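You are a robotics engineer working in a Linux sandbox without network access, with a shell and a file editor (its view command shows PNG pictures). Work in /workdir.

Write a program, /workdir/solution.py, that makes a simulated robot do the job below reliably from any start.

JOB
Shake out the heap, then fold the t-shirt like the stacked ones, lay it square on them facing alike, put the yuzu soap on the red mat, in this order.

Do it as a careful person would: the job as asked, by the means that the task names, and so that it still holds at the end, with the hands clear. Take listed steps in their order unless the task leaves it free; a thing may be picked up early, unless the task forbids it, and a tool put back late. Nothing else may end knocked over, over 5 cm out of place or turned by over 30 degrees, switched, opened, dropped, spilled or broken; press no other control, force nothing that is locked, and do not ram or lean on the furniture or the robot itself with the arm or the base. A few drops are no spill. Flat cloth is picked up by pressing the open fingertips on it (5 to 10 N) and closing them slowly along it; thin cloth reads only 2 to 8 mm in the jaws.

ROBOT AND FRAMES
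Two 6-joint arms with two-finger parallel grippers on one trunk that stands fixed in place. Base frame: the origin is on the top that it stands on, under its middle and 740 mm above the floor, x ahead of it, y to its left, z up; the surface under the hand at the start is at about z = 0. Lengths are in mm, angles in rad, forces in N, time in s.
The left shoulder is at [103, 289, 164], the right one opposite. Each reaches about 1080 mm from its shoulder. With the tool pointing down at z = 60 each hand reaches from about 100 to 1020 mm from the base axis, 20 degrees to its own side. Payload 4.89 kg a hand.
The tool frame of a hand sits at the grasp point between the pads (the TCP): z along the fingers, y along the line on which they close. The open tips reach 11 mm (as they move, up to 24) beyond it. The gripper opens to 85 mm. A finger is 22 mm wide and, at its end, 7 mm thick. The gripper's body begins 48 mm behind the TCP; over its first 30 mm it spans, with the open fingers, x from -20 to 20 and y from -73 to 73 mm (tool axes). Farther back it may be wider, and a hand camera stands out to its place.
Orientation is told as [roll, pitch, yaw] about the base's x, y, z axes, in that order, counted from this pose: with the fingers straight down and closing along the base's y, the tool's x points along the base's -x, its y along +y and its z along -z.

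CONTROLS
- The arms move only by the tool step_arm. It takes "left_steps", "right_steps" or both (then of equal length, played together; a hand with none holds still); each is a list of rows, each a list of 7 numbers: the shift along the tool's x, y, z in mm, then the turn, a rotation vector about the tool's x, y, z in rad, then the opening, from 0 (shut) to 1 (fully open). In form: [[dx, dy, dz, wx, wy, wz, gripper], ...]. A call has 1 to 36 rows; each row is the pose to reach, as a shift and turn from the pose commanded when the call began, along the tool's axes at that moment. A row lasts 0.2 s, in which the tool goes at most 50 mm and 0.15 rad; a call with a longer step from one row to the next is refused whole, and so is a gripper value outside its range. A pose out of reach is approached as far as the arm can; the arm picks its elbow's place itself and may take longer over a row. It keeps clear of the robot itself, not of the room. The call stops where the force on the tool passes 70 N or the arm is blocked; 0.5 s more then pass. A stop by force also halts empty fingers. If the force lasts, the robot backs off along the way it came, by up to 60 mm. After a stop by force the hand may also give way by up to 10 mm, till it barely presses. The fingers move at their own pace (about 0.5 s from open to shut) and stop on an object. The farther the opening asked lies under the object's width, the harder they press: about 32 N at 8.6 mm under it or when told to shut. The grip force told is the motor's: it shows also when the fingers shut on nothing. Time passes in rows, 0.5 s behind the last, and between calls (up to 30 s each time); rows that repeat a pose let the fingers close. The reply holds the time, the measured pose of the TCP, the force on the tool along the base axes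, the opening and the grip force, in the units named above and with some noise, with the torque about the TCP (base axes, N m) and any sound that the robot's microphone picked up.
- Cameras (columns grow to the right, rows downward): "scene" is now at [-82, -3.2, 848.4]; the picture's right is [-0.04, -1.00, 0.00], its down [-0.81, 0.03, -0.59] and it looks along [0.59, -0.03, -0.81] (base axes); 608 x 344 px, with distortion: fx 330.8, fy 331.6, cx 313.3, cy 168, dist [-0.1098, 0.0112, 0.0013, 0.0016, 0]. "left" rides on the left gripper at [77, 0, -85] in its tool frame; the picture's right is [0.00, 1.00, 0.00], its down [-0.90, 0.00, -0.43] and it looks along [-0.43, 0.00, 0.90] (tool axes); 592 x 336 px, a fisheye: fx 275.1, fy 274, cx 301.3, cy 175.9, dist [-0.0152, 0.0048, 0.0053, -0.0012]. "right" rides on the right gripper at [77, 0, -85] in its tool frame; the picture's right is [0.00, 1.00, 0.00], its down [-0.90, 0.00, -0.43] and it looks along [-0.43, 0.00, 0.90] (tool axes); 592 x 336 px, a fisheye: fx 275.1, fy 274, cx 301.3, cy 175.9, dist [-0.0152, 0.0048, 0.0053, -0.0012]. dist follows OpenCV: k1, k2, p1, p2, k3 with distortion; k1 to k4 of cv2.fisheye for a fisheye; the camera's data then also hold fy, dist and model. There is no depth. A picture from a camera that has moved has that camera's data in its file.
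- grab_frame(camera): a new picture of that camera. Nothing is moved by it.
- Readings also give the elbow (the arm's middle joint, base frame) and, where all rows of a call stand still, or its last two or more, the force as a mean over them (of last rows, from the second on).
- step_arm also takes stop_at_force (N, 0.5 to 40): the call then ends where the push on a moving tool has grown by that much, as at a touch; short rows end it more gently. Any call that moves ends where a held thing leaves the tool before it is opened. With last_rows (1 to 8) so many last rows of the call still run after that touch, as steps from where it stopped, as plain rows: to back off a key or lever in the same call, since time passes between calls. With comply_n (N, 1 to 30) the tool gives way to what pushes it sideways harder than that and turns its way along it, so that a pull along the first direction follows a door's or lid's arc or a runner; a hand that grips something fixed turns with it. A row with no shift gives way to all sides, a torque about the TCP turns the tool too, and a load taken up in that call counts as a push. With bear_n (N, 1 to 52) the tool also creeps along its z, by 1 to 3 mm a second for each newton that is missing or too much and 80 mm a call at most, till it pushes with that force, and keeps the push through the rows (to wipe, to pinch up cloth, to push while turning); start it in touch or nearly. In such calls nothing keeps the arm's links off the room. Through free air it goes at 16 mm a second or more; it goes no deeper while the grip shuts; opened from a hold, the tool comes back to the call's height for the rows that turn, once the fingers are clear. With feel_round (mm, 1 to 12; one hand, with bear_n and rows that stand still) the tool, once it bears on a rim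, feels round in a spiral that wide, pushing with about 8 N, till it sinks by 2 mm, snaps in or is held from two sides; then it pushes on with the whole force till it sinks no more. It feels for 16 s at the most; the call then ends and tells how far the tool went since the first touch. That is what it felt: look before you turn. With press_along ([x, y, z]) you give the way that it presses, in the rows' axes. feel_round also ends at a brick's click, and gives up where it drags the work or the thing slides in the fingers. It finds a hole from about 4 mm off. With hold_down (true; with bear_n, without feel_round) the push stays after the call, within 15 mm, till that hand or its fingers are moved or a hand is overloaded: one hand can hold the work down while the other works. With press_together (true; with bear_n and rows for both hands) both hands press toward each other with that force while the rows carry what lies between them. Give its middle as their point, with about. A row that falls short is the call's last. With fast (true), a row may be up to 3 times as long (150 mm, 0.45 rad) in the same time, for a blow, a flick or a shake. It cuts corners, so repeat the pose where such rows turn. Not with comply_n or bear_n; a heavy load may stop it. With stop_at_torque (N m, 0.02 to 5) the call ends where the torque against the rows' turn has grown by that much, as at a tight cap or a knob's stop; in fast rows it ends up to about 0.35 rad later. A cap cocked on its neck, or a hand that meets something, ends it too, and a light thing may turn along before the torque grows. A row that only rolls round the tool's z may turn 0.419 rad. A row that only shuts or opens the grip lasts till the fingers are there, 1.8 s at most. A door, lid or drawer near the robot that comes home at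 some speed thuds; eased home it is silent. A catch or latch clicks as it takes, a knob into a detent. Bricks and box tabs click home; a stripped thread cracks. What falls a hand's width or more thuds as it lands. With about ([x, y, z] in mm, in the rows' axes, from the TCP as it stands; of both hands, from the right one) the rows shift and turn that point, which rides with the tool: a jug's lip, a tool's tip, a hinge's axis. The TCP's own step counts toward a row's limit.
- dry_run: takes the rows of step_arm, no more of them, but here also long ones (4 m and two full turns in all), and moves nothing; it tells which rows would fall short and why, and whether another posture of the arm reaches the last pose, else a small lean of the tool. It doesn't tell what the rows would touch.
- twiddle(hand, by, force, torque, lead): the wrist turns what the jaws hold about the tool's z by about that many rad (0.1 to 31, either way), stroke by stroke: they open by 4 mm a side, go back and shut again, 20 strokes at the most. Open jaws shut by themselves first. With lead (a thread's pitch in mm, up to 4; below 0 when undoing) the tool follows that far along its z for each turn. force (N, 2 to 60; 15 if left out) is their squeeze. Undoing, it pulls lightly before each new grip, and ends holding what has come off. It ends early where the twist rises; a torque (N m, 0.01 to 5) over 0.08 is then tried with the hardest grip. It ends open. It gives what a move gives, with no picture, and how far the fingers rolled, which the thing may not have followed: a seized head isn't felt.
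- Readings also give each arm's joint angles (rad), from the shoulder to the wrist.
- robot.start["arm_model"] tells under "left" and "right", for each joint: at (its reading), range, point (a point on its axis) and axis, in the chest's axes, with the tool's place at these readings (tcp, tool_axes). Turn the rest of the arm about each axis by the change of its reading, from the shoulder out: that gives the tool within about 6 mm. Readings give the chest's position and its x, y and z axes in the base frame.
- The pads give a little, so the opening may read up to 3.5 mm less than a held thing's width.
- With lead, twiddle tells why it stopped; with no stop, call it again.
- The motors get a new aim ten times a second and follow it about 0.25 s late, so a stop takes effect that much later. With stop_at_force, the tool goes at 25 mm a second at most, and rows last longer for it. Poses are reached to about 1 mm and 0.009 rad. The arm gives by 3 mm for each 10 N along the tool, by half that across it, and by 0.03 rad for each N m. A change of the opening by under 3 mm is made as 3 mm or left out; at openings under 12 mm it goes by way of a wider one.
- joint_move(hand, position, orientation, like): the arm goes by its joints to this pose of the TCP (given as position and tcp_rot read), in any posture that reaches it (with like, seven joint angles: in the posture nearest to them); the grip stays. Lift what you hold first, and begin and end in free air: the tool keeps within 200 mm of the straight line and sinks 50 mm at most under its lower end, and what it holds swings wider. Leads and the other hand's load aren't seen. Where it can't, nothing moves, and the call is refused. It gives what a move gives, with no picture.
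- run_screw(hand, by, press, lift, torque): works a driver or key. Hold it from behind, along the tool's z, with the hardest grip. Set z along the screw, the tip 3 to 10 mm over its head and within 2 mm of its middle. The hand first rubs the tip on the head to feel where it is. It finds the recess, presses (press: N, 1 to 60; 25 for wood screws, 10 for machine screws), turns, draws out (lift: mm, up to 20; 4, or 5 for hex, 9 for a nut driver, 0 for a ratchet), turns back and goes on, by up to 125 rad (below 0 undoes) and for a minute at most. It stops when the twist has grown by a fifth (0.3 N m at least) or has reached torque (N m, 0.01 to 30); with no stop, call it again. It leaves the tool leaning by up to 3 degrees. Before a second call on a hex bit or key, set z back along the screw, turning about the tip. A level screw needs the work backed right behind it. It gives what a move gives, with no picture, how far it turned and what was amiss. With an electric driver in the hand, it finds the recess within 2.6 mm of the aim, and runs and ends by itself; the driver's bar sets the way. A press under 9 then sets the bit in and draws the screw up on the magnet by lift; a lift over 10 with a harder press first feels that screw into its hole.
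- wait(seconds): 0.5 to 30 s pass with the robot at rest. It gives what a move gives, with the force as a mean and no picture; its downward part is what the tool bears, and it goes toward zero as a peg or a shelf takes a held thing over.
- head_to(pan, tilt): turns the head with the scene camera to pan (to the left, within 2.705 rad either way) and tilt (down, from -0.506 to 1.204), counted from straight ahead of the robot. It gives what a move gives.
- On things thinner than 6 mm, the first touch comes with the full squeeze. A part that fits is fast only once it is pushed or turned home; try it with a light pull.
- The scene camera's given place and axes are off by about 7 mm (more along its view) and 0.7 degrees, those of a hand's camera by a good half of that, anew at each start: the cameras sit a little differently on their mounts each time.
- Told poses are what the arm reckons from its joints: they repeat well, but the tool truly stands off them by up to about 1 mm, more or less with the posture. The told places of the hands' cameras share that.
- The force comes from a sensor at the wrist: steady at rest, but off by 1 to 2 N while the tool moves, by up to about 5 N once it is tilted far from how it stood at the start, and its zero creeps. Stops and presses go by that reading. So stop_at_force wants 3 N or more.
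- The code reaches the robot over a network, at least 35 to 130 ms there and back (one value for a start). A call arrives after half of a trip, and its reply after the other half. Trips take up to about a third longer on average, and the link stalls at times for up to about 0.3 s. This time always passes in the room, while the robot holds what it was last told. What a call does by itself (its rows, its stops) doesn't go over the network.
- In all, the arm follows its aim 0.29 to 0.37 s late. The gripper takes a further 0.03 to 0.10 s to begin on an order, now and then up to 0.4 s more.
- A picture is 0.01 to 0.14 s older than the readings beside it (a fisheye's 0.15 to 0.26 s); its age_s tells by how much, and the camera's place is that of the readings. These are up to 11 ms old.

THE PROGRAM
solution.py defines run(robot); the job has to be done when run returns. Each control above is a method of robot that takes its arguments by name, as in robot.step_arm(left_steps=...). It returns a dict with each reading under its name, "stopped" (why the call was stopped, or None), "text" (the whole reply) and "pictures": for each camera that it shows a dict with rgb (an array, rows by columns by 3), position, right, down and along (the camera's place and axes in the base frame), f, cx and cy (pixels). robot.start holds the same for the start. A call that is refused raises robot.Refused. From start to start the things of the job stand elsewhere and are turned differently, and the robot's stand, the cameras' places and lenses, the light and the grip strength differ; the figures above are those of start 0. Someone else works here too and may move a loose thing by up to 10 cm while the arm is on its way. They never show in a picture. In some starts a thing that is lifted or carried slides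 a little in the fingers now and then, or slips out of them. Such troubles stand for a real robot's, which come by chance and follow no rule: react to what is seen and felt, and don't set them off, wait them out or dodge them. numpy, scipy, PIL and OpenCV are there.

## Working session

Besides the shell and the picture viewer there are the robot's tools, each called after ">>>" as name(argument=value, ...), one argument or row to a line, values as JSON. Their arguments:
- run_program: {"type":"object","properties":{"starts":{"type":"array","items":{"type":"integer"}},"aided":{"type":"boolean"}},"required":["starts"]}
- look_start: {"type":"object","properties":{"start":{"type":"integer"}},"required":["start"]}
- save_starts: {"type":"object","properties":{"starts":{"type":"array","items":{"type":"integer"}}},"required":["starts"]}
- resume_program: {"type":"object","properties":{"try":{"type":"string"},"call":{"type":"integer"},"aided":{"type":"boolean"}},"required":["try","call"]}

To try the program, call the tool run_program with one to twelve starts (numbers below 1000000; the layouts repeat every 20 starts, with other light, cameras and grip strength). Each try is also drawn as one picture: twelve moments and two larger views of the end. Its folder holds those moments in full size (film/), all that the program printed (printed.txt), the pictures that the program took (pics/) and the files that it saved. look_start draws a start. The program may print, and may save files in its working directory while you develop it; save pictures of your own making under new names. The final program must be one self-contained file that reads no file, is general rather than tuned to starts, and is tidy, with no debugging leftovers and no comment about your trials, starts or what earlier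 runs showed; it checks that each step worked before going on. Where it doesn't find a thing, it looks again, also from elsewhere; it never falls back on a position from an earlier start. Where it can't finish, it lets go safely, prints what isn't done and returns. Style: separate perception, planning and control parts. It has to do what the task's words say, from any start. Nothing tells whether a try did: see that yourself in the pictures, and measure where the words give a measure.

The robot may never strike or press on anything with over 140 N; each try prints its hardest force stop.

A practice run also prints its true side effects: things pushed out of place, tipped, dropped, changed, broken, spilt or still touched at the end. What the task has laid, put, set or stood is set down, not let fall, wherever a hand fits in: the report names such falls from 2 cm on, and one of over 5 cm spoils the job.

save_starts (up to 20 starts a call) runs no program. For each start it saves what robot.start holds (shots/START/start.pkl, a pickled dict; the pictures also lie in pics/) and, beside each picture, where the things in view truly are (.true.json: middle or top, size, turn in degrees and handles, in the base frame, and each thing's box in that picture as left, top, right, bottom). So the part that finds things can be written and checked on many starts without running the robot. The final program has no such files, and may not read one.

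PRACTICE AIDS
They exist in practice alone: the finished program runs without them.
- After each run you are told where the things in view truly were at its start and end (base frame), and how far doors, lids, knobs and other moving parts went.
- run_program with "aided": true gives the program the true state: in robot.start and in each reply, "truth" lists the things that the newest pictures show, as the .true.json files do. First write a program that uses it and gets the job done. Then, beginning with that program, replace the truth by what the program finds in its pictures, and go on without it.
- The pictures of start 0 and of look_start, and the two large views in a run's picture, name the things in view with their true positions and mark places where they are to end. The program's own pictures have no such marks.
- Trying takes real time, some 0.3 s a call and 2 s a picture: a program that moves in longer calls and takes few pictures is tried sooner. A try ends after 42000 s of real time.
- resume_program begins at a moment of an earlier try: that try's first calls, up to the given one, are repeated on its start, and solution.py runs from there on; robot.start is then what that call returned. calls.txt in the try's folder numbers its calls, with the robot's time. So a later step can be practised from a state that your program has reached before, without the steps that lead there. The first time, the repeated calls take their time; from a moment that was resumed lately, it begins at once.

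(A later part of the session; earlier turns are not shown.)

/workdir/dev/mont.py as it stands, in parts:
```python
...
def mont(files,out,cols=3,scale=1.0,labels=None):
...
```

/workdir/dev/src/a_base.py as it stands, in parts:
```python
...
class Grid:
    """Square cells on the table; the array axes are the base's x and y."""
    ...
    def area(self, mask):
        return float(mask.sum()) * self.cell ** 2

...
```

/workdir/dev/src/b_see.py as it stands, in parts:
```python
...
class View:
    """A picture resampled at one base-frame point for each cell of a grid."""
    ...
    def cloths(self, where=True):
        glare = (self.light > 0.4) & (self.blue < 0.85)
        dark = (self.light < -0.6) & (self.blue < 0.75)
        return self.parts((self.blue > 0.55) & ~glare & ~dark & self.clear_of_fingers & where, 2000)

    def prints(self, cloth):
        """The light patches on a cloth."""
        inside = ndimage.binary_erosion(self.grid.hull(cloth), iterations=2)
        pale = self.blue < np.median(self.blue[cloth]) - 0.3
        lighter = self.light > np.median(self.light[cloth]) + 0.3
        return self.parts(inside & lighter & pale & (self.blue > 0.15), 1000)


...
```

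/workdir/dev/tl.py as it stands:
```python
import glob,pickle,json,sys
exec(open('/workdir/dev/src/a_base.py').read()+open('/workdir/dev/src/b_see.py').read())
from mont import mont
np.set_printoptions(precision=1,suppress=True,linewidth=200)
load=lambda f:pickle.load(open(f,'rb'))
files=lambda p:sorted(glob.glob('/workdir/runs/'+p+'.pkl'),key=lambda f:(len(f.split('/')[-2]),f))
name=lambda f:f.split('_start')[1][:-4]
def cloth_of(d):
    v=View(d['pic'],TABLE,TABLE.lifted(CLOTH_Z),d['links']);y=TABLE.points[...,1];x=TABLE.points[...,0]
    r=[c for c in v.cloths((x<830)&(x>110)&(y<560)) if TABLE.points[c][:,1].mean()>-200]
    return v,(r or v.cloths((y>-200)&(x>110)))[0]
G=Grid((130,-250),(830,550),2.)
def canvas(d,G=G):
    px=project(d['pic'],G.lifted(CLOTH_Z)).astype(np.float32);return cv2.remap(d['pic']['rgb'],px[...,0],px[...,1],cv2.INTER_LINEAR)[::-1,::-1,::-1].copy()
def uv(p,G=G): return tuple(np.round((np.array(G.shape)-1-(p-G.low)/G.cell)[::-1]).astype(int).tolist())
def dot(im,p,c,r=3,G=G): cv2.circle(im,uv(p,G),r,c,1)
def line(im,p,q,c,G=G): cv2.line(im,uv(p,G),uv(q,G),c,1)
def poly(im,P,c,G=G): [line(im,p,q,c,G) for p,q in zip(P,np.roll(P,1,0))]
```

```bash
cd /workdir/dev; cat old/src005/x_exp.py; cat old/src005/e*.py 2>/dev/null | head -400
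```

```text
import pickle, time
STARTS=%STARTS%
Pinch=namedtuple('Pinch','anchor outward opening yaw')
class X:
    def __init__(s,robot):
        s.robot=robot; s.arms=Arms(robot); s.n=0; s.f=open('log.txt','w'); s.t0=time.time()
        p=vec(*robot.start['left_position'],*robot.start['right_position']); s.idx=int(np.argmin([norm(p-q) for q in np.array(STARTS)]))
        s.T={t['name']:t for t in robot.start['truth']}; s.bear=s.idx%2==1
        for name in('step_arm','dry_run','grab_frame'):
            def wrapf(name=name,f=getattr(robot,name)):
                def g(**k):
                    r=f(**k)
                    for t in r.get('truth') or []: s.T[t['name']]=t
                    if name=='step_arm': s.log(f"  t={r['time_s']} real={time.time()-s.t0:.0f}",*[f"{h[0]}:{np.round(r[h+'_position'])} F{np.round(r[h+'_ft_force'])} w{r[h+'_gripper_width']}" for h in HANDS],str(r['stopped'] or '')[:90],r['text'].split('time_s')[0][:200], [l for l in r['text'].split('\n') if 'sound' in l or 'short' in l])
                    if name=='dry_run' and 'short' in r['text']: s.log('  dry',r['text'][:150])
                    return r
                return g
            setattr(s,'_'+name,wrapf())
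        class P:pass
        P=P();P.start=robot.start;P.step_arm=s._step_arm;P.dry_run=s._dry_run;P.grab_frame=s._grab_frame;P.head_to=robot.head_to;s.arms.robot=P
    def log(s,*a): print(*a,file=s.f,flush=True)
    def pic(s,cam,tag,extra=None):
        p=s.arms.picture(cam); s.n+=1
        pickle.dump(dict(pic=p,truth=dict(s.T),reading={k:v for k,v in s.arms.reading.items() if k not in('pictures','text')},links=[s.arms.links(h) for h in HANDS],extra=extra),open(f'd{s.n:03d}_{tag}_{cam}.pkl','wb'))
        return p
    def K(s):
        t=s.T['blue t-shirt']; return np.array(t['own_corners']+[t['neck']],float)[:,:2]
    def scene(s,tag):
        p=s.pic('scene',tag); im,ok=plan_view(p,TABLE,5)
        ok&=~hidden_by([s.arms.links(h) for h in HANDS],p,TABLE)&~s.tray
        t=s.T['blue t-shirt']; s.log(tag,'open',t['lies_open'],t['own_corners'],t['neck'])
        r=regions(cloth_mask(im,ok),200); return r[0] if r else None
    def near(s,hand,xy,tag):
        p=s.pic(hand,tag,xy); g=Grid(xy-110,xy+110,1.5); im,ok=plan_view(p,g,5)
        r=regions(cloth_mask(im,ok&(TABLE.sample(s.tray,g.points)<.5)),100); return g,(r[0] if r else None)
def yaw_for(hand,u): 
    c=-SIDE[hand]*np.pi/4
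    return wrap(angle_of(u)-np.pi/2-c,np.pi)+c
def tip(grid,mask,u,depth):
    P=grid.points[mask]; d=P@u; e=P[d>d.max()-4]; e=e[len(e)//2]
    w=unit(e-P[norm(P-e)<50].mean(0)); return e-w*depth,w
SURVEY={LEFT:Goal(vec(400,340,420),tool_axes(),30.),RIGHT:Goal(vec(400,-130,420),tool_axes(),30.)}
def hover(x,P,extra={}):
    return x.arms.move(Leg({**{h:Goal(at(p.anchor+p.outward*p.opening/2,110),tool_axes(p.yaw),p.opening) for h,p in P.items()},**extra},BRISK),rest(2))
def pinch(x,P,floor=2.,lean=0.):
    A=x.arms
    def goal(p,w,dz): return Goal(at(p.anchor+p.outward*(w/2+1),tip_reach(w)+dz),tool_axes(p.yaw,-p.outward*lean),w)
    A.move(Leg({h:goal(p,p.opening,floor+22) for h,p in P.items()}),Leg({h:goal(p,p.opening,floor+(2 if x.bear else -2.5)) for h,p in P.items()},SLOW))
    legs=[Leg({h:goal(p,p.opening*f,floor+(2 if x.bear else -2.5)) for h,p in P.items()}) for f in np.linspace(1,0,8)[1:]]
    if x.bear: A.move(rest(2),*legs,bear_n=7)
    else: A.move(*legs)
def pick_tip(x,hand,mask,u,tag):
    a,w=tip(TABLE,mask,u,30); hover(x,{hand:Pinch(a,w,46.,yaw_for(hand,w))})
    g,m=x.near(hand,a,tag)
    if m is not None and (m&(norm(g.points-a)<70)).sum()>100: a,w=tip(g,m&(norm(g.points-a)<70),w,32)
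    pinch(x,{hand:Pinch(a,w,46.,yaw_for(hand,w))})
def trail(x,hand):
    A=x.arms; s=SIDE[hand]; o=OTHER[hand]; top=vec(430,100-s*220,700); p=A.position(hand)
    A.move(Leg({hand:Goal(at(p,140)),o:Goal(opening=40.)},BRISK,2),Leg({hand:Goal(at((p+top)/2,420),tool_axes(0,(0,-s*.6))),o:Goal(vec(380,s*-1*(330 if s>0 else 610),300),tool_axes())},BRISK),Leg({hand:Goal(top,tool_axes(0,(0,-s*1.1)))},BRISK),
        *[Leg({hand:Goal(top+vec(d,0,-abs(d)))},QUICK) for d in(50,-50,50,0)],rest(1),
        Leg({hand:Goal(vec(430,430,140) if s>0 else vec(430,-170,190),tool_axes(0,(0,-s*.5))),o:Goal(SURVEY[o].position+vec(0,-s*20,0))},60.),rest(1))
def formation(centre,d,width,z,yaws,lean):
    n=left_of(d)*np.sign(d[0]); th=angle_of(d*np.sign(d[0]))
    return {h:Goal(at(centre+n*SIDE[h]*width/2,z),tool_axes(yaws[h]+th,-d*lean)) for h in HANDS}
def hang_and_lay(x,width,length,d,end,tag,keep_yaw=True):
    A=x.arms; pl,pr=A.position(LEFT),A.position(RIGHT); th=angle_of((pl-pr)[:2])-np.pi/2
    yaws={h:(angle_of(-A.axes(h)[:2,0])-th if keep_yaw else 0.) for h in HANDS}
    z=min(length+50,520); c=vec(430,110); e=vec(1,0); width=min(width,max(norm(pl-pr)-12,200))
    A.move(Leg({h:Goal(A.position(h)+vec(0,0,70)) for h in HANDS},BRISK),Leg(formation(c,e,width,z,yaws,0),BRISK),rest(1))
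    A.move(Leg(formation(c,e,min(width+340,640),z,yaws,0)),stop_at_force=3)
    width=norm(A.position(LEFT)-A.position(RIGHT)); x.log(tag,'taut',width); width-=9
    A.move(Leg(formation(c,e,width,z,yaws,0)),*[Leg(formation(c+e*k,e,width,z-abs(k)/2,yaws,0),QUICK) for k in(50,-50,50,0)],rest(1))
    x.pic('scene',tag+'_hang')
    start=end-d*(length+30); back=d[0]<0
    A.move(Leg(formation(start,d,width,length+45,yaws,.9 if back else .3),BRISK),rest(2),Leg(formation(end-d*30,d,width,48,yaws,.45),40.),Leg(formation(end,d,width-6,38,yaws,.45),20.),rest(1))
    x.pic('scene',tag+'_laid')
    A.move(Leg({h:Goal(opening=34.) for h in HANDS}),Leg({h:Goal(A.position(h)+at(d*30,35)) for h in HANDS},25.),Leg({h:Goal(A.position(h)+at(d*10,120),tool_axes(yaws[h])) for h in HANDS},BRISK),Leg(SURVEY,QUICK),rest(2))
    x.pic(LEFT,tag+'_survey');x.pic(RIGHT,tag+'_survey')
    return x.scene(tag+'_survey')
def by_y(a,b): return {LEFT:a,RIGHT:b} if a.anchor[1]>b.anchor[1] else {LEFT:b,RIGHT:a}
def with_yaw(P): return {h:p._replace(yaw=yaw_for(h,p.outward)) for h,p in P.items()}
def choose(x,a,b,ends):
    """assignment and yaw by dry run"""
    opts=[]
    for k,(l,r) in enumerate((((a,ends[0]),(b,ends[1])),((b,ends[1]),(a,ends[0])))):
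        for fl in(0,1):
            for fr in(0,1):
                P=with_yaw({LEFT:l[0],RIGHT:r[0]}); P={h:p._replace(yaw=wrap(p.yaw+np.pi*f)) for (h,p),f in zip(P.items(),(fl,fr))}
                cost=(r[0].anchor[1]+r[1][1]-l[0].anchor[1]-l[1][1])/200+fl+fr+sum(3*(norm(q[0].anchor-(60,420*sg))<300) for q,sg in((l,1),(r,-1)))
                opts.append((cost,P,{LEFT:l[1],RIGHT:r[1]}))
    opts.sort(key=lambda t:t[0])
    for c,P,E in opts:
        if x.arms.can_reach(Leg({h:Goal(at(p.anchor+p.outward*25,170),tool_axes(p.yaw)) for h,p in P.items()}),Leg({h:Goal(at(p.anchor+p.outward*25,25)) for h,p in P.items()}),Leg({h:Goal(at(E[h],45),tool_axes(p.yaw,p.outward*.45)) for h,p in P.items()})): return P,E
    x.log('NO OPTION'); return opts[0][1:]
def fold(x,a,b,centre,u,tag,top,floor=2.):
    ends=[p.anchor-2*((p.anchor-centre)@u)*u for p in(a,b)]
    P,E=choose(x,a,b,ends); A=x.arms
    A.move(Leg({h:Goal(at(p.anchor+p.outward*p.opening/2,170),tool_axes(p.yaw)) for h,p in P.items()},QUICK))
    hover(x,P); [x.pic(h,tag+'_hover') for h in HANDS]; pinch(x,P,floor); [x.pic(h,tag+'_held') for h in HANDS]
    legs=[]
    for t in np.linspace(0,1,12 if top>15 else 9)[1:]:
        g={}
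        for h,p in P.items():
            r=norm(E[h]-p.anchor)/2; th=np.pi*t
            g[h]=Goal(at(p.anchor-u*r*(1-np.cos(th)),26+top*t+.78*r*np.sin(th)),tool_axes(p.yaw,u*.5*t))
        legs.append(Leg(g))
    A.move(*legs,rest(1)); x.pic('scene',tag+'_over')
    A.move(Leg({h:Goal(A.position(h)+vec(0,0,4),opening=28.) for h in HANDS},rows=2),Leg({h:Goal(A.position(h)+at(-u*35,25)) for h in HANDS},20.),Leg({h:Goal(A.position(h)+at(-u*35,130)) for h in HANDS},BRISK),Leg(SURVEY,QUICK),rest(2))
    x.pic(LEFT,tag+'_survey');x.pic(RIGHT,tag+'_survey')
    return x.scene(tag+'_survey')
def run(robot):
    x=X(robot); A=x.arms; x.log('idx',x.idx)
    A.turn_head(0.08,1.03)
    mat=x.T['red mat']; mu=heading(np.radians(mat['yaw'])); ma=left_of(mu); M=vec(*mat['top'][:2]); S=M-178*mu
    x.tray=TABLE.fill([M-123*mu+i*195*mu+j*170*ma for i,j in((1,1),(1,-1),(-1,-1),(-1,1))])
    soap=lambda:(vec(*x.T['yuzu soap']['centre'][:2]),wrap(np.radians(x.T['yuzu soap']['yaw'])+np.pi/4,np.pi)-np.pi/4)
    p,yw=soap()
    A.move(Leg({LEFT:Goal(at(p,300),tool_axes(yw),70.),RIGHT:Goal(at(S-(0,0),300),tool_axes(),85.)},BRISK),Leg({LEFT:Goal(at(p,130))}),rest(2))
    x.pic(LEFT,'soap');x.pic(RIGHT,'stack');p,yw=soap()
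    A.move(Leg({LEFT:Goal(at(p,90),tool_axes(yw)),RIGHT:Goal(vec(400,-330,380))}),Leg({LEFT:Goal(at(p,27))},25.),rest(1));x.pic(LEFT,'soaplow')
    A.move(Leg({LEFT:Goal(opening=33.)}),rest(2))
    A.move(Leg({LEFT:Goal(at(p,70))}),Leg({LEFT:Goal(vec(400,400,70))}),Leg({LEFT:Goal(vec(330,330,190))}),Leg({LEFT:Goal(vec(190,0,190),tool_axes(-1.2))}),Leg({LEFT:Goal(vec(140,-90,60))}),Leg({LEFT:Goal(vec(140,-90,28))},SLOW),rest(1))
    x.pic(LEFT,'soapset')
    A.move(Leg({LEFT:Goal(opening=60.)}),rest(1),Leg({LEFT:Goal(vec(140,-90,110))}),Leg({LEFT:Goal(vec(250,50,300))},BRISK),Leg({LEFT:SURVEY[LEFT]},BRISK),rest(2))
    def diagonal(m,tag):
        good=0; P=TABLE.points[m]; c=P.mean(0); Q=P[P[:,1]>c[1]-20]
        pick_tip(x,LEFT,m,unit(Q[norm(Q-c).argmax()]-c),tag+'heap'); hand=LEFT
        for k in range(6):
            trail(x,hand); m=x.scene(f'{tag}trail{k}'); o=OTHER[hand]; x.pic(o,f'{tag}trail{k}'); u=vec(0,-SIDE[hand])
            if m is not None: m=m&(abs(TABLE.points[...,0]-430)<250)
            if A.opening(hand)<1.5 or m is None or not m.any() or norm(tip(TABLE,m,u,30)[0]-A.position(hand)[:2])<190:
                x.log('SHORT HANG',A.opening(hand))
                A.move(Leg({o:Goal(vec(380,SIDE[o]*450,380))},BRISK),Leg({hand:Goal(vec(430,150,70),tool_axes())}),Leg({hand:Goal(vec(430,150,80),opening=50.)},rows=2),Leg({hand:Goal(vec(430,150,220))},BRISK),Leg(SURVEY,BRISK),rest(2))
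                m=x.scene(f'{tag}drop{k}'); hand=LEFT; P=TABLE.points[m]; c=P.mean(0); Q=P[P[:,1]>c[1]-20]; good=0
                pick_tip(x,LEFT,m,unit(Q[norm(Q-c).argmax()]-c),f'{tag}again{k}'); continue
            pick_tip(x,o,m,u,f'{tag}tip{k}'); good+=1
            gap=A.position(LEFT)-A.position(RIGHT); x.log('gap',norm(gap))
            if A.opening(o)<1.5: x.log('MISSED'); good-=1; continue
            if good>=2 and norm(gap)>345 or good>=3: break
            hand=o
        return hang_and_lay(x,560,340,vec(1,0),vec(655,140),tag+'diag',False)
    m=diagonal(x.scene('heap'),'a'); last='diag'
    w,inset=[(50.,36.),(40.,44.),(44.,28.)][x.idx%3]
    def exposed(K,m):
        O=TABLE.outline(m); return [min(norm(O-k))<28 for k in K]
    def corner(k,m):
        P=TABLE.points[m]; e=P[norm(P-k).argmin()]; u=unit(e-P[norm(P-e)<55].mean(0)); return Pinch(k-u*34,u,46.,0)
    for c in range(4):
        K=x.K(); e=exposed(K,m); x.log('exposed',e); hem=norm(K[0]-K[1]); span=norm(K[2]-K[3])
        a=unit(K[4]-(K[0]+K[1])/2); up=left_of(K[1]-K[0])@a>0
        if last=='hem' and hem>300 and not up and (span>470 or c>=2): break
        if e[0] and e[1] and hem>230 and (last!='hem' or up or span<300): mode='hem'
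        elif span>260 and last!='sleeves': mode='sleeves'
        elif hem>200: mode='hem'
        elif c<2: m=diagonal(m,f'b{c}'); last='diag'; continue
        else: return
        x.log('cycle',c,mode,hem,span,up); hemflat=hem>300
        if mode=='hem':
            if hemflat:
                n=unit(K[1]-K[0]); a=left_of(n)*np.sign(left_of(n)@(TABLE.points[m].mean(0)-K[0]))
                p,q=Pinch(K[0]+n*16+a*inset,-a,w,0),Pinch(K[1]-n*16+a*inset,-a,w,0)
            else: p,q=corner(K[0],m),corner(K[1],m)
            width,length=300,450
        else: p,q=corner(K[3],m),corner(K[2],m); width,length=430,370
        P=with_yaw(by_y(p,q)); left0=p.anchor[1]>q.anchor[1]
        hover(x,P); [x.pic(h,f'c{c}{mode}_hover') for h in HANDS]; pinch(x,P); [x.pic(h,f'c{c}{mode}_held') for h in HANDS]
        d,end=(heading(.2),vec(640,130)) if mode=='sleeves' else (heading(-.26),vec(665,52)) if left0 else (-heading(.26),vec(262,44))
        m=hang_and_lay(x,width,length,d,end,f'c{c}{mode}',mode=='hem' and hemflat); last=mode
    if last!='hem': return
    K=x.K(); H=(K[0]+K[1])/2; a=unit(K[4]-H); n=left_of(a); L=norm(K[4]-H)+13; C=H+a*L/2
    if x.T['blue t-shirt']['lies_open'] and x.T['blue t-shirt']['lies_open']<.7: return
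    for first,s in enumerate((1,-1) if n[1]>0 else (-1,1)):
        K=x.K(); hem=K[:2][np.argmax(K[:2]@n*s)]; sl=K[2:4][np.argmax(K[2:4]@n*s)]
        m=fold(x,Pinch(hem+a*25-s*n*26,s*n,44.,0),Pinch(sl-a*30-s*n*42,s*n,44.,0),C+s*n*106,s*n,f'side{first}',10+3*first)
    K=x.K(); N=K[4]; H=H+a*((K[0]+K[1])/2-H)@a*0 if False else H
    top=(N-C)@a+13; mid=C+a*(top-L/2)/2
    m=fold(x,Pinch(C+a*(top-48)+n*84,a,60.,0),Pinch(C+a*(top-48)-n*84,a,60.,0),mid,a,'half',24,4.)
    P=TABLE.points[m]; core=P[abs((P-C)@n)<60]; edge=C+a*np.percentile((core-C)@a,99.5)+n*np.mean(np.percentile((P-C)@n,[1,99]))
    turn=wrap(angle_of(ma)-angle_of(-a)); y0=angle_of(a)-np.pi/2
    y0,turn=min(((wrap(y0+k*np.pi),turn+j*2*np.pi) for k in(0,1) for j in(-1,0,1)),key=lambda t:max(abs(t[0]-.7),abs(t[0]+t[1]-.3)))
    p=Pinch(edge-a*45,a,70.,y0); hover(x,{RIGHT:p},{LEFT:Goal(vec(400,450,420))}); x.pic(RIGHT,'packet_hover'); pinch(x,{RIGHT:p},5.,.1); x.pic(RIGHT,'packet_held')
    far=S+ma*135; r=205
    legs=[Leg({RIGHT:Goal(at(p.anchor-a*r*(1-np.cos(t))*.8,30+r*np.sin(t)),tool_axes(y0))}) for t in(.4,.8,1.2,1.57)]
    A.move(*legs,Leg({RIGHT:Goal(at(p.anchor-a*r*.8,330))})); x.pic('scene','packet_up')
    A.move(Leg({RIGHT:Goal(at((p.anchor-a*r*.8+far)/2,330),tool_axes(y0+turn/2))},BRISK),Leg({RIGHT:Goal(at(far,330),tool_axes(y0+turn))},BRISK),rest(3)); x.pic('scene','packet_over')
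    end=S-ma*(122-45)
    A.move(Leg({RIGHT:Goal(at(far,290))},30.),Leg({RIGHT:Goal(at(end+ma*25,100),tool_axes(y0+turn,ma*.5))},30.),Leg({RIGHT:Goal(at(end,86))},SLOW),rest(1)); x.pic('scene','packet_down')
    A.move(Leg({RIGHT:Goal(at(end,92),opening=45.)},rows=2),Leg({RIGHT:Goal(at(end-ma*45,120))},20.),Leg({RIGHT:Goal(at(end-ma*20,220))}),Leg({RIGHT:Goal(at(S,280),tool_axes(angle_of(ma)),85.)},BRISK),rest(2))
    x.pic(RIGHT,'final'); x.pic('scene','final'); x.log(x.T)
```

```bash
cd /workdir/dev; ls ../runs/005_start0 | head -100; ls ../runs; cat mont.py; cat t1.py t3.py; python3 pv.py a.png 6 0.8 plan:150:-250:800:550:2 '005_start[0-5]/*survey_scene'
```

```text
calls.txt
d001_soap_left.pkl
d002_stack_right.pkl
d003_soaplow_left.pkl
d004_soapset_left.pkl
d005_heap_scene.pkl
d006_aheap_left.pkl
d007_atrail0_scene.pkl
d008_atrail0_right.pkl
d009_atip0_right.pkl
d010_atrail1_scene.pkl
d011_atrail1_left.pkl
d012_atip1_left.pkl
d013_adiag_hang_scene.pkl
d014_adiag_laid_scene.pkl
d015_adiag_survey_left.pkl
d016_adiag_survey_right.pkl
d017_adiag_survey_scene.pkl
d018_c0hem_hover_left.pkl
d019_c0hem_hover_right.pkl
d020_c0hem_held_left.pkl
d021_c0hem_held_right.pkl
d022_c0hem_hang_scene.pkl
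d023_c0hem_laid_scene.pkl
d024_c0hem_survey_left.pkl
d025_c0hem_survey_right.pkl
d026_c0hem_survey_scene.pkl
d027_c1sleeves_hover_left.pkl
d028_c1sleeves_hover_right.pkl
d029_c1sleeves_held_left.pkl
d030_c1sleeves_held_right.pkl
d031_c1sleeves_hang_scene.pkl
d032_c1sleeves_laid_scene.pkl
d033_c1sleeves_survey_left.pkl
d034_c1sleeves_survey_right.pkl
d035_c1sleeves_survey_scene.pkl
d036_c2hem_hover_left.pkl
d037_c2hem_hover_right.pkl
d038_c2hem_held_left.pkl
d039_c2hem_held_right.pkl
d040_c2hem_hang_scene.pkl
d041_c2hem_laid_scene.pkl
d042_c2hem_survey_left.pkl
d043_c2hem_survey_right.pkl
d044_c2hem_survey_scene.pkl
d045_side0_hover_left.pkl
d046_side0_hover_right.pkl
d047_side0_held_left.pkl
d048_side0_held_right.pkl
d049_side0_over_scene.pkl
d050_side0_survey_left.pkl
d051_side0_survey_right.pkl
d052_side0_survey_scene.pkl
d053_side1_hover_left.pkl
d054_side1_hover_right.pkl
d055_side1_held_left.pkl
d056_side1_held_right.pkl
d057_side1_over_scene.pkl
d058_side1_survey_left.pkl
d059_side1_survey_right.pkl
d060_side1_survey_scene.pkl
d061_half_hover_left.pkl
d062_half_hover_right.pkl
d063_half_held_left.pkl
d064_half_held_right.pkl
d065_half_over_scene.pkl
d066_half_survey_left.pkl
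d067_half_survey_right.pkl
d068_half_survey_scene.pkl
d069_packet_hover_right.pkl
d070_packet_held_right.pkl
d071_packet_up_scene.pkl
d072_packet_over_scene.pkl
d073_packet_down_scene.pkl
d074_final_right.pkl
d075_final_scene.pkl
film
film.png
log.txt
pics
printed.txt
solution.py
002_start1
003_start0
004_start0
004_start1
004_start8
005_start0
005_start1
005_start10
005_start11
005_start2
005_start3
005_start4
005_start5
005_start6
005_start7
005_start8
005_start9
006_start0
import sys,cv2,numpy as np
def mont(files,out,cols=3,scale=1.0,labels=None):
    ims=[cv2.imread(f) if isinstance(f,str) else f for f in files]
    h=max(i.shape[0] for i in ims);w=max(i.shape[1] for i in ims)
    rows=(len(ims)+cols-1)//cols
    M=np.zeros((rows*h,cols*w,3),np.uint8)
    for k,i in enumerate(ims):
        i=i.copy()
        lab=labels[k] if labels else (files[k][-32:] if isinstance(files[k],str) else str(k))
        cv2.putText(i,lab,(4,14),0,0.45,(0,255,255),1)
        M[k//cols*h:k//cols*h+i.shape[0],k%cols*w:k%cols*w+i.shape[1]]=i
    if scale!=1:M=cv2.resize(M,None,fx=scale,fy=scale,interpolation=cv2.INTER_AREA if scale<1 else cv2.INTER_CUBIC)
    cv2.imwrite(out,M)
if __name__=='__main__':
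    mont(sys.argv[4:],sys.argv[1],int(sys.argv[2]),float(sys.argv[3]))
import glob,pickle,json,sys
exec(open('src/a_base.py').read()+open('src/b_see.py').read())
from mont import mont
np.set_printoptions(precision=1,suppress=True,linewidth=200)
load=lambda f:pickle.load(open(f,'rb'))
def serr(s,t): return None if s is None else (s.centre-t['centre'][:2],round(np.degrees(wrap(angle_of(s.axis)-np.radians(t['yaw']),np.pi))),round(s.length),round(s.width))
for i in range(12):
    d=load(glob.glob(f'/workdir/runs/005_start{i}/d005*')[0]);T=d['truth'];V=lambda z:View(d['pic'],TABLE,TABLE.lifted(z),d['links'])
    tb=find_table(V(0));mat=find_mat(V(6),tb);soap=find_soap(V(SOAP_Z),tb);st,em=find_stack(V(STACK_Z),mat.centre);tr=find_tray(V(TRAY_Z),st,tb)
    h=load(glob.glob(f'/workdir/runs/005_start{i}/d002*')[0]);g=Grid(st.centre-300,st.centre+300,1.5)
    r=find_stack(View(h['pic'],g,g.lifted(STACK_Z)),st.centre)
    print(i,'soap',serr(soap,T['yuzu soap']),'tray',round(tr.length),round(tr.width),'hand',r[0].centre.round(),np.degrees(angle_of(r[0].axis)).round(1),round(r[0].length),round(r[0].width),end='')
    for k in('d001','d003'):
        h=load(glob.glob(f'/workdir/runs/005_start{i}/{k}*')[0]);c=np.array(h['reading']['left_position'][:2]);g=Grid(c-150,c+150,1.25);s=find_soap(View(h['pic'],g,g.lifted(SOAP_Z)))
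        print(' ',serr(s,h['truth']['yuzu soap']),end='')
    print()
for i in range(20):
    s=load(f'/workdir/shots/{i}/start.pkl');T={t['name']:t for c in('scene','left','right') for t in json.load(open(f'/workdir/shots/{i}/pics/000_{c}.true.json'))['things']}
    V=lambda z:View(s['pictures']['scene'],TABLE,TABLE.lifted(z));tb=find_table(V(0));print(i,serr(find_soap(V(SOAP_Z),tb),T['yuzu soap']),end=' | ')
from tl import *
ims=[];names=[]
for f in files('005_*/*diag_survey_scene'):
    d=load(f);v,c=cloth_of(d);P=TABLE.points[c];O=TABLE.outline(c);im=canvas(d);r=find_free_sleeve(O);t=''
    if r:
        dot(im,r[0],(0,0,255));e,w=tip_of(P[P[:,0]>P[:,0].max()-70],r[1]);dot(im,e,(0,255,255));t=f'{norm(e-r[0]):.0f}'
    ims.append(im);names.append(name(f)[:7]+' '+t+f' pr{len(v.prints(c))}')
for f in files('005_*/*hem_survey_scene'):
    d=load(f);v,c=cloth_of(d);P=TABLE.points[c];im=canvas(d);r=measure_body(P,heading(.26));t=''
    if r:
        b,u=r;poly(im,b.corners(),(0,0,255));n=find_neck(P,b);dot(im,n,(0,255,255));t=f'{b.length:.0f} {b.width:.0f} u{u:.0f} n{b.local(n)[1]:.0f}'
    ims.append(im);names.append(name(f)[:7]+' '+t+f' pr{len(v.prints(c))}')
mont(ims[:14],'a.png',5,1.,names[:14]);mont(ims[14:],'b.png',5,1.,names[14:])
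```

View /workdir/dev/a.png

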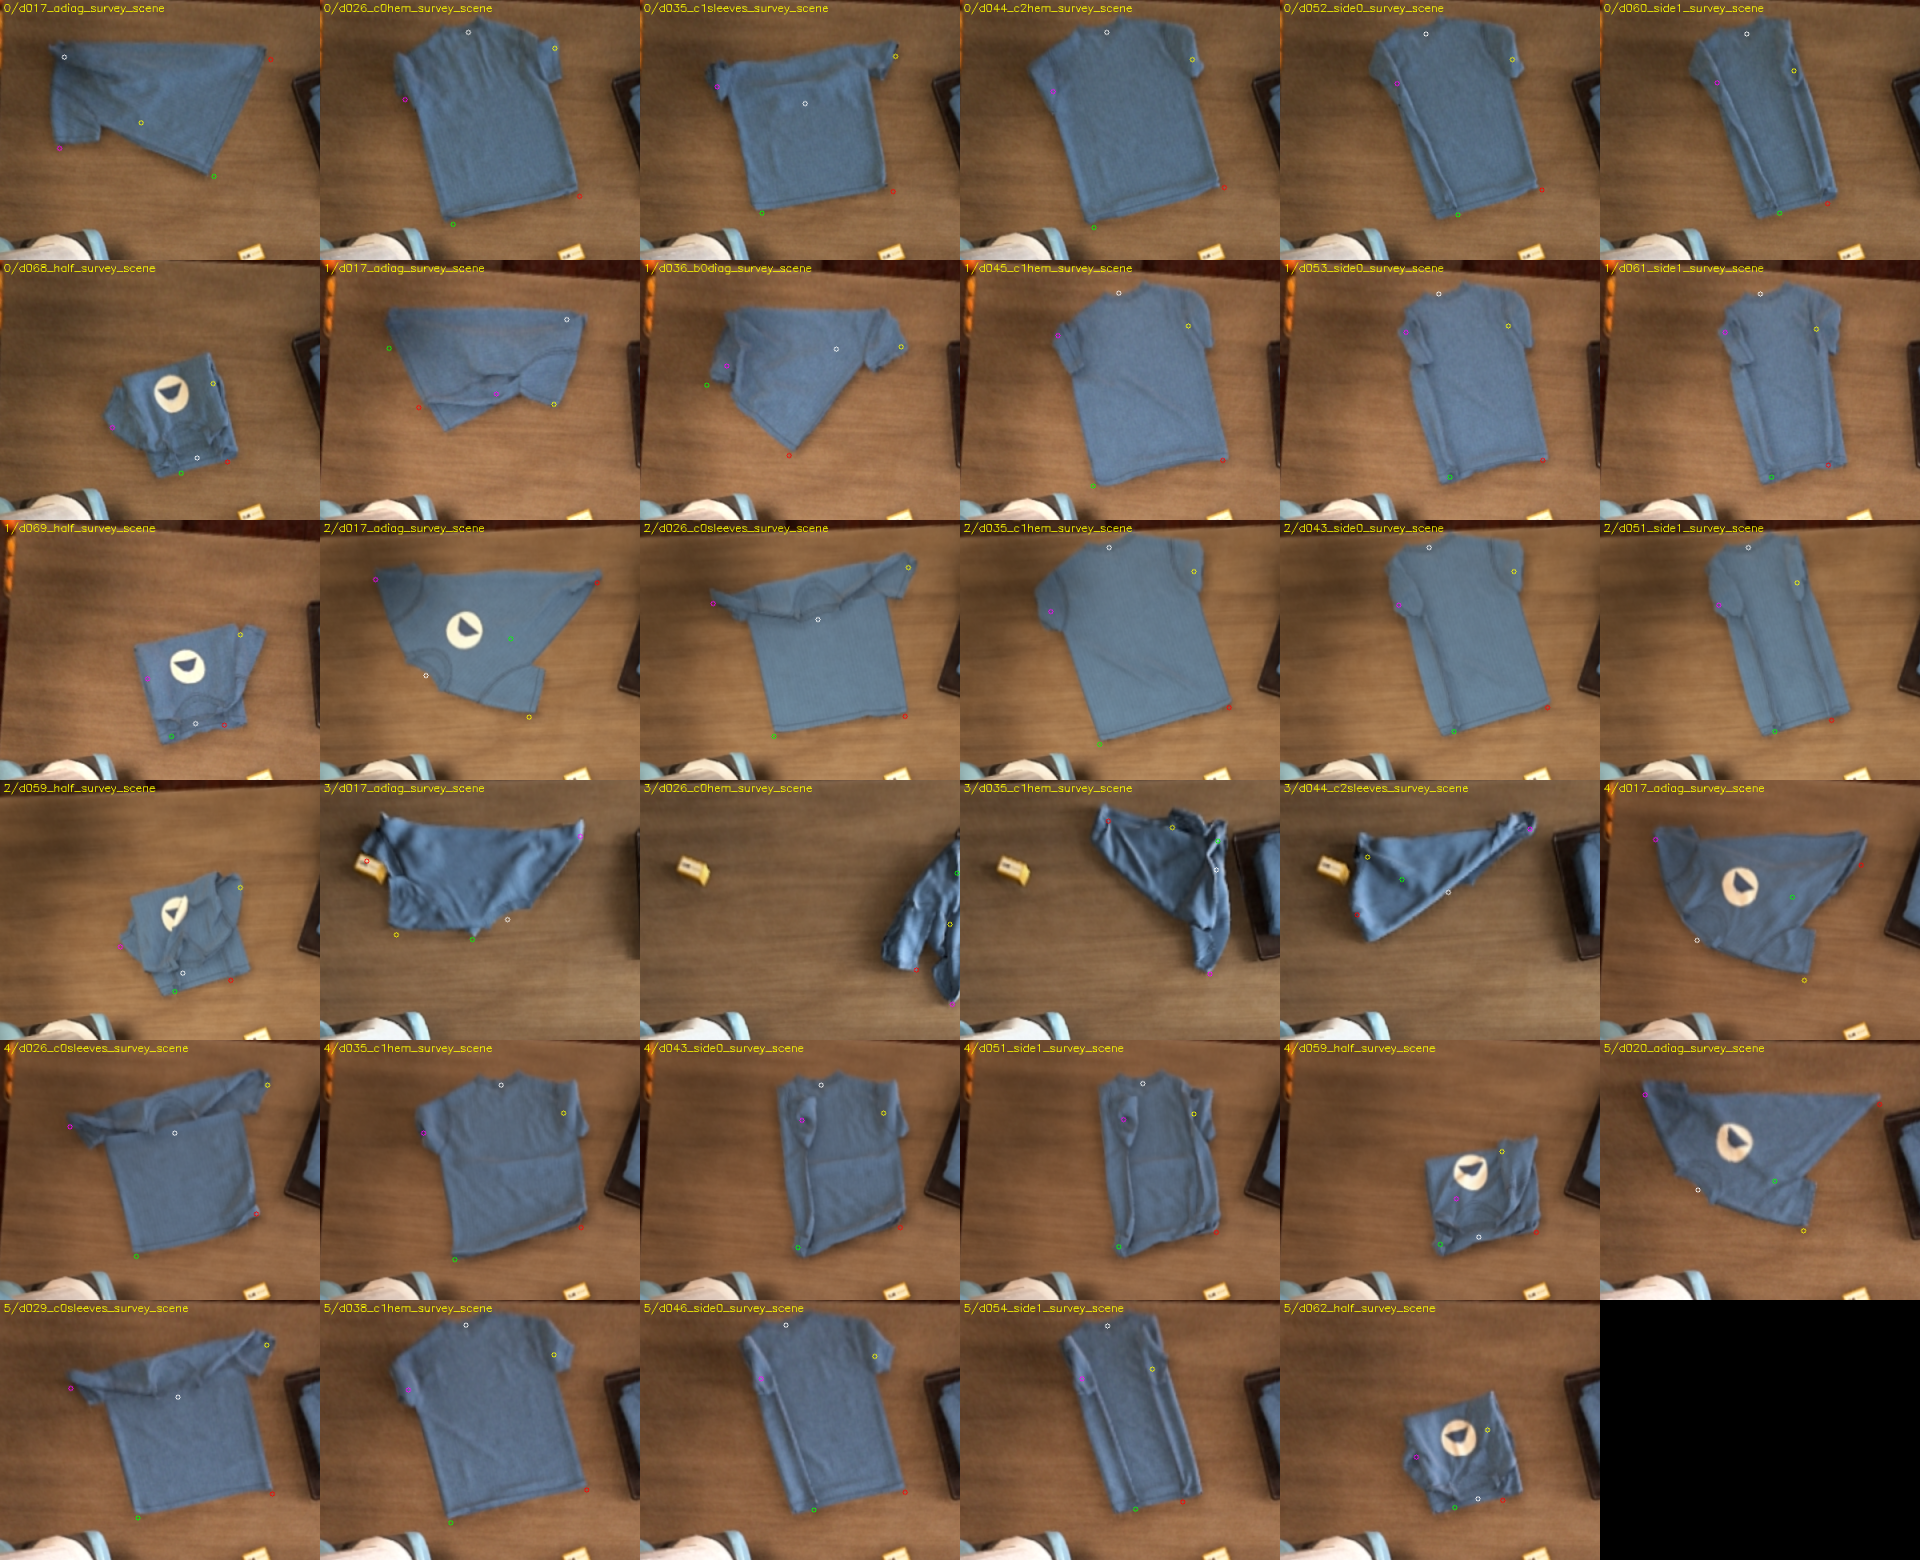

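```bash
cd /workdir/dev; python3 t3.py; cat > t4.py <<'E'
from tl import *
ims=[];names=[]
for f in files('005_*/*hem_hang_scene'):
    d=load(f);g=Grid((0,110-200),(520,110+200),2.5);P=np.dstack([np.full(g.shape,430.),g.points[...,1],g.points[...,0]])
    v=View(d['pic'],g,P,d['links']);c=v.cloths()
    n=len(v.prints(c[0])) if c else -1
    ims.append(d['pic']['rgb'][:,120:420,::-1].copy());names.append(name(f)[:7]+f' pr{n} a{g.area(c[0]) if c else 0:.0f}')
mont(ims,'b.png',6,1.,names)
E
python3 t4.py; python3 - <<'E'
import sys;sys.path.insert(0,'/workdir/dev')
E
```

```text
(no output)
```

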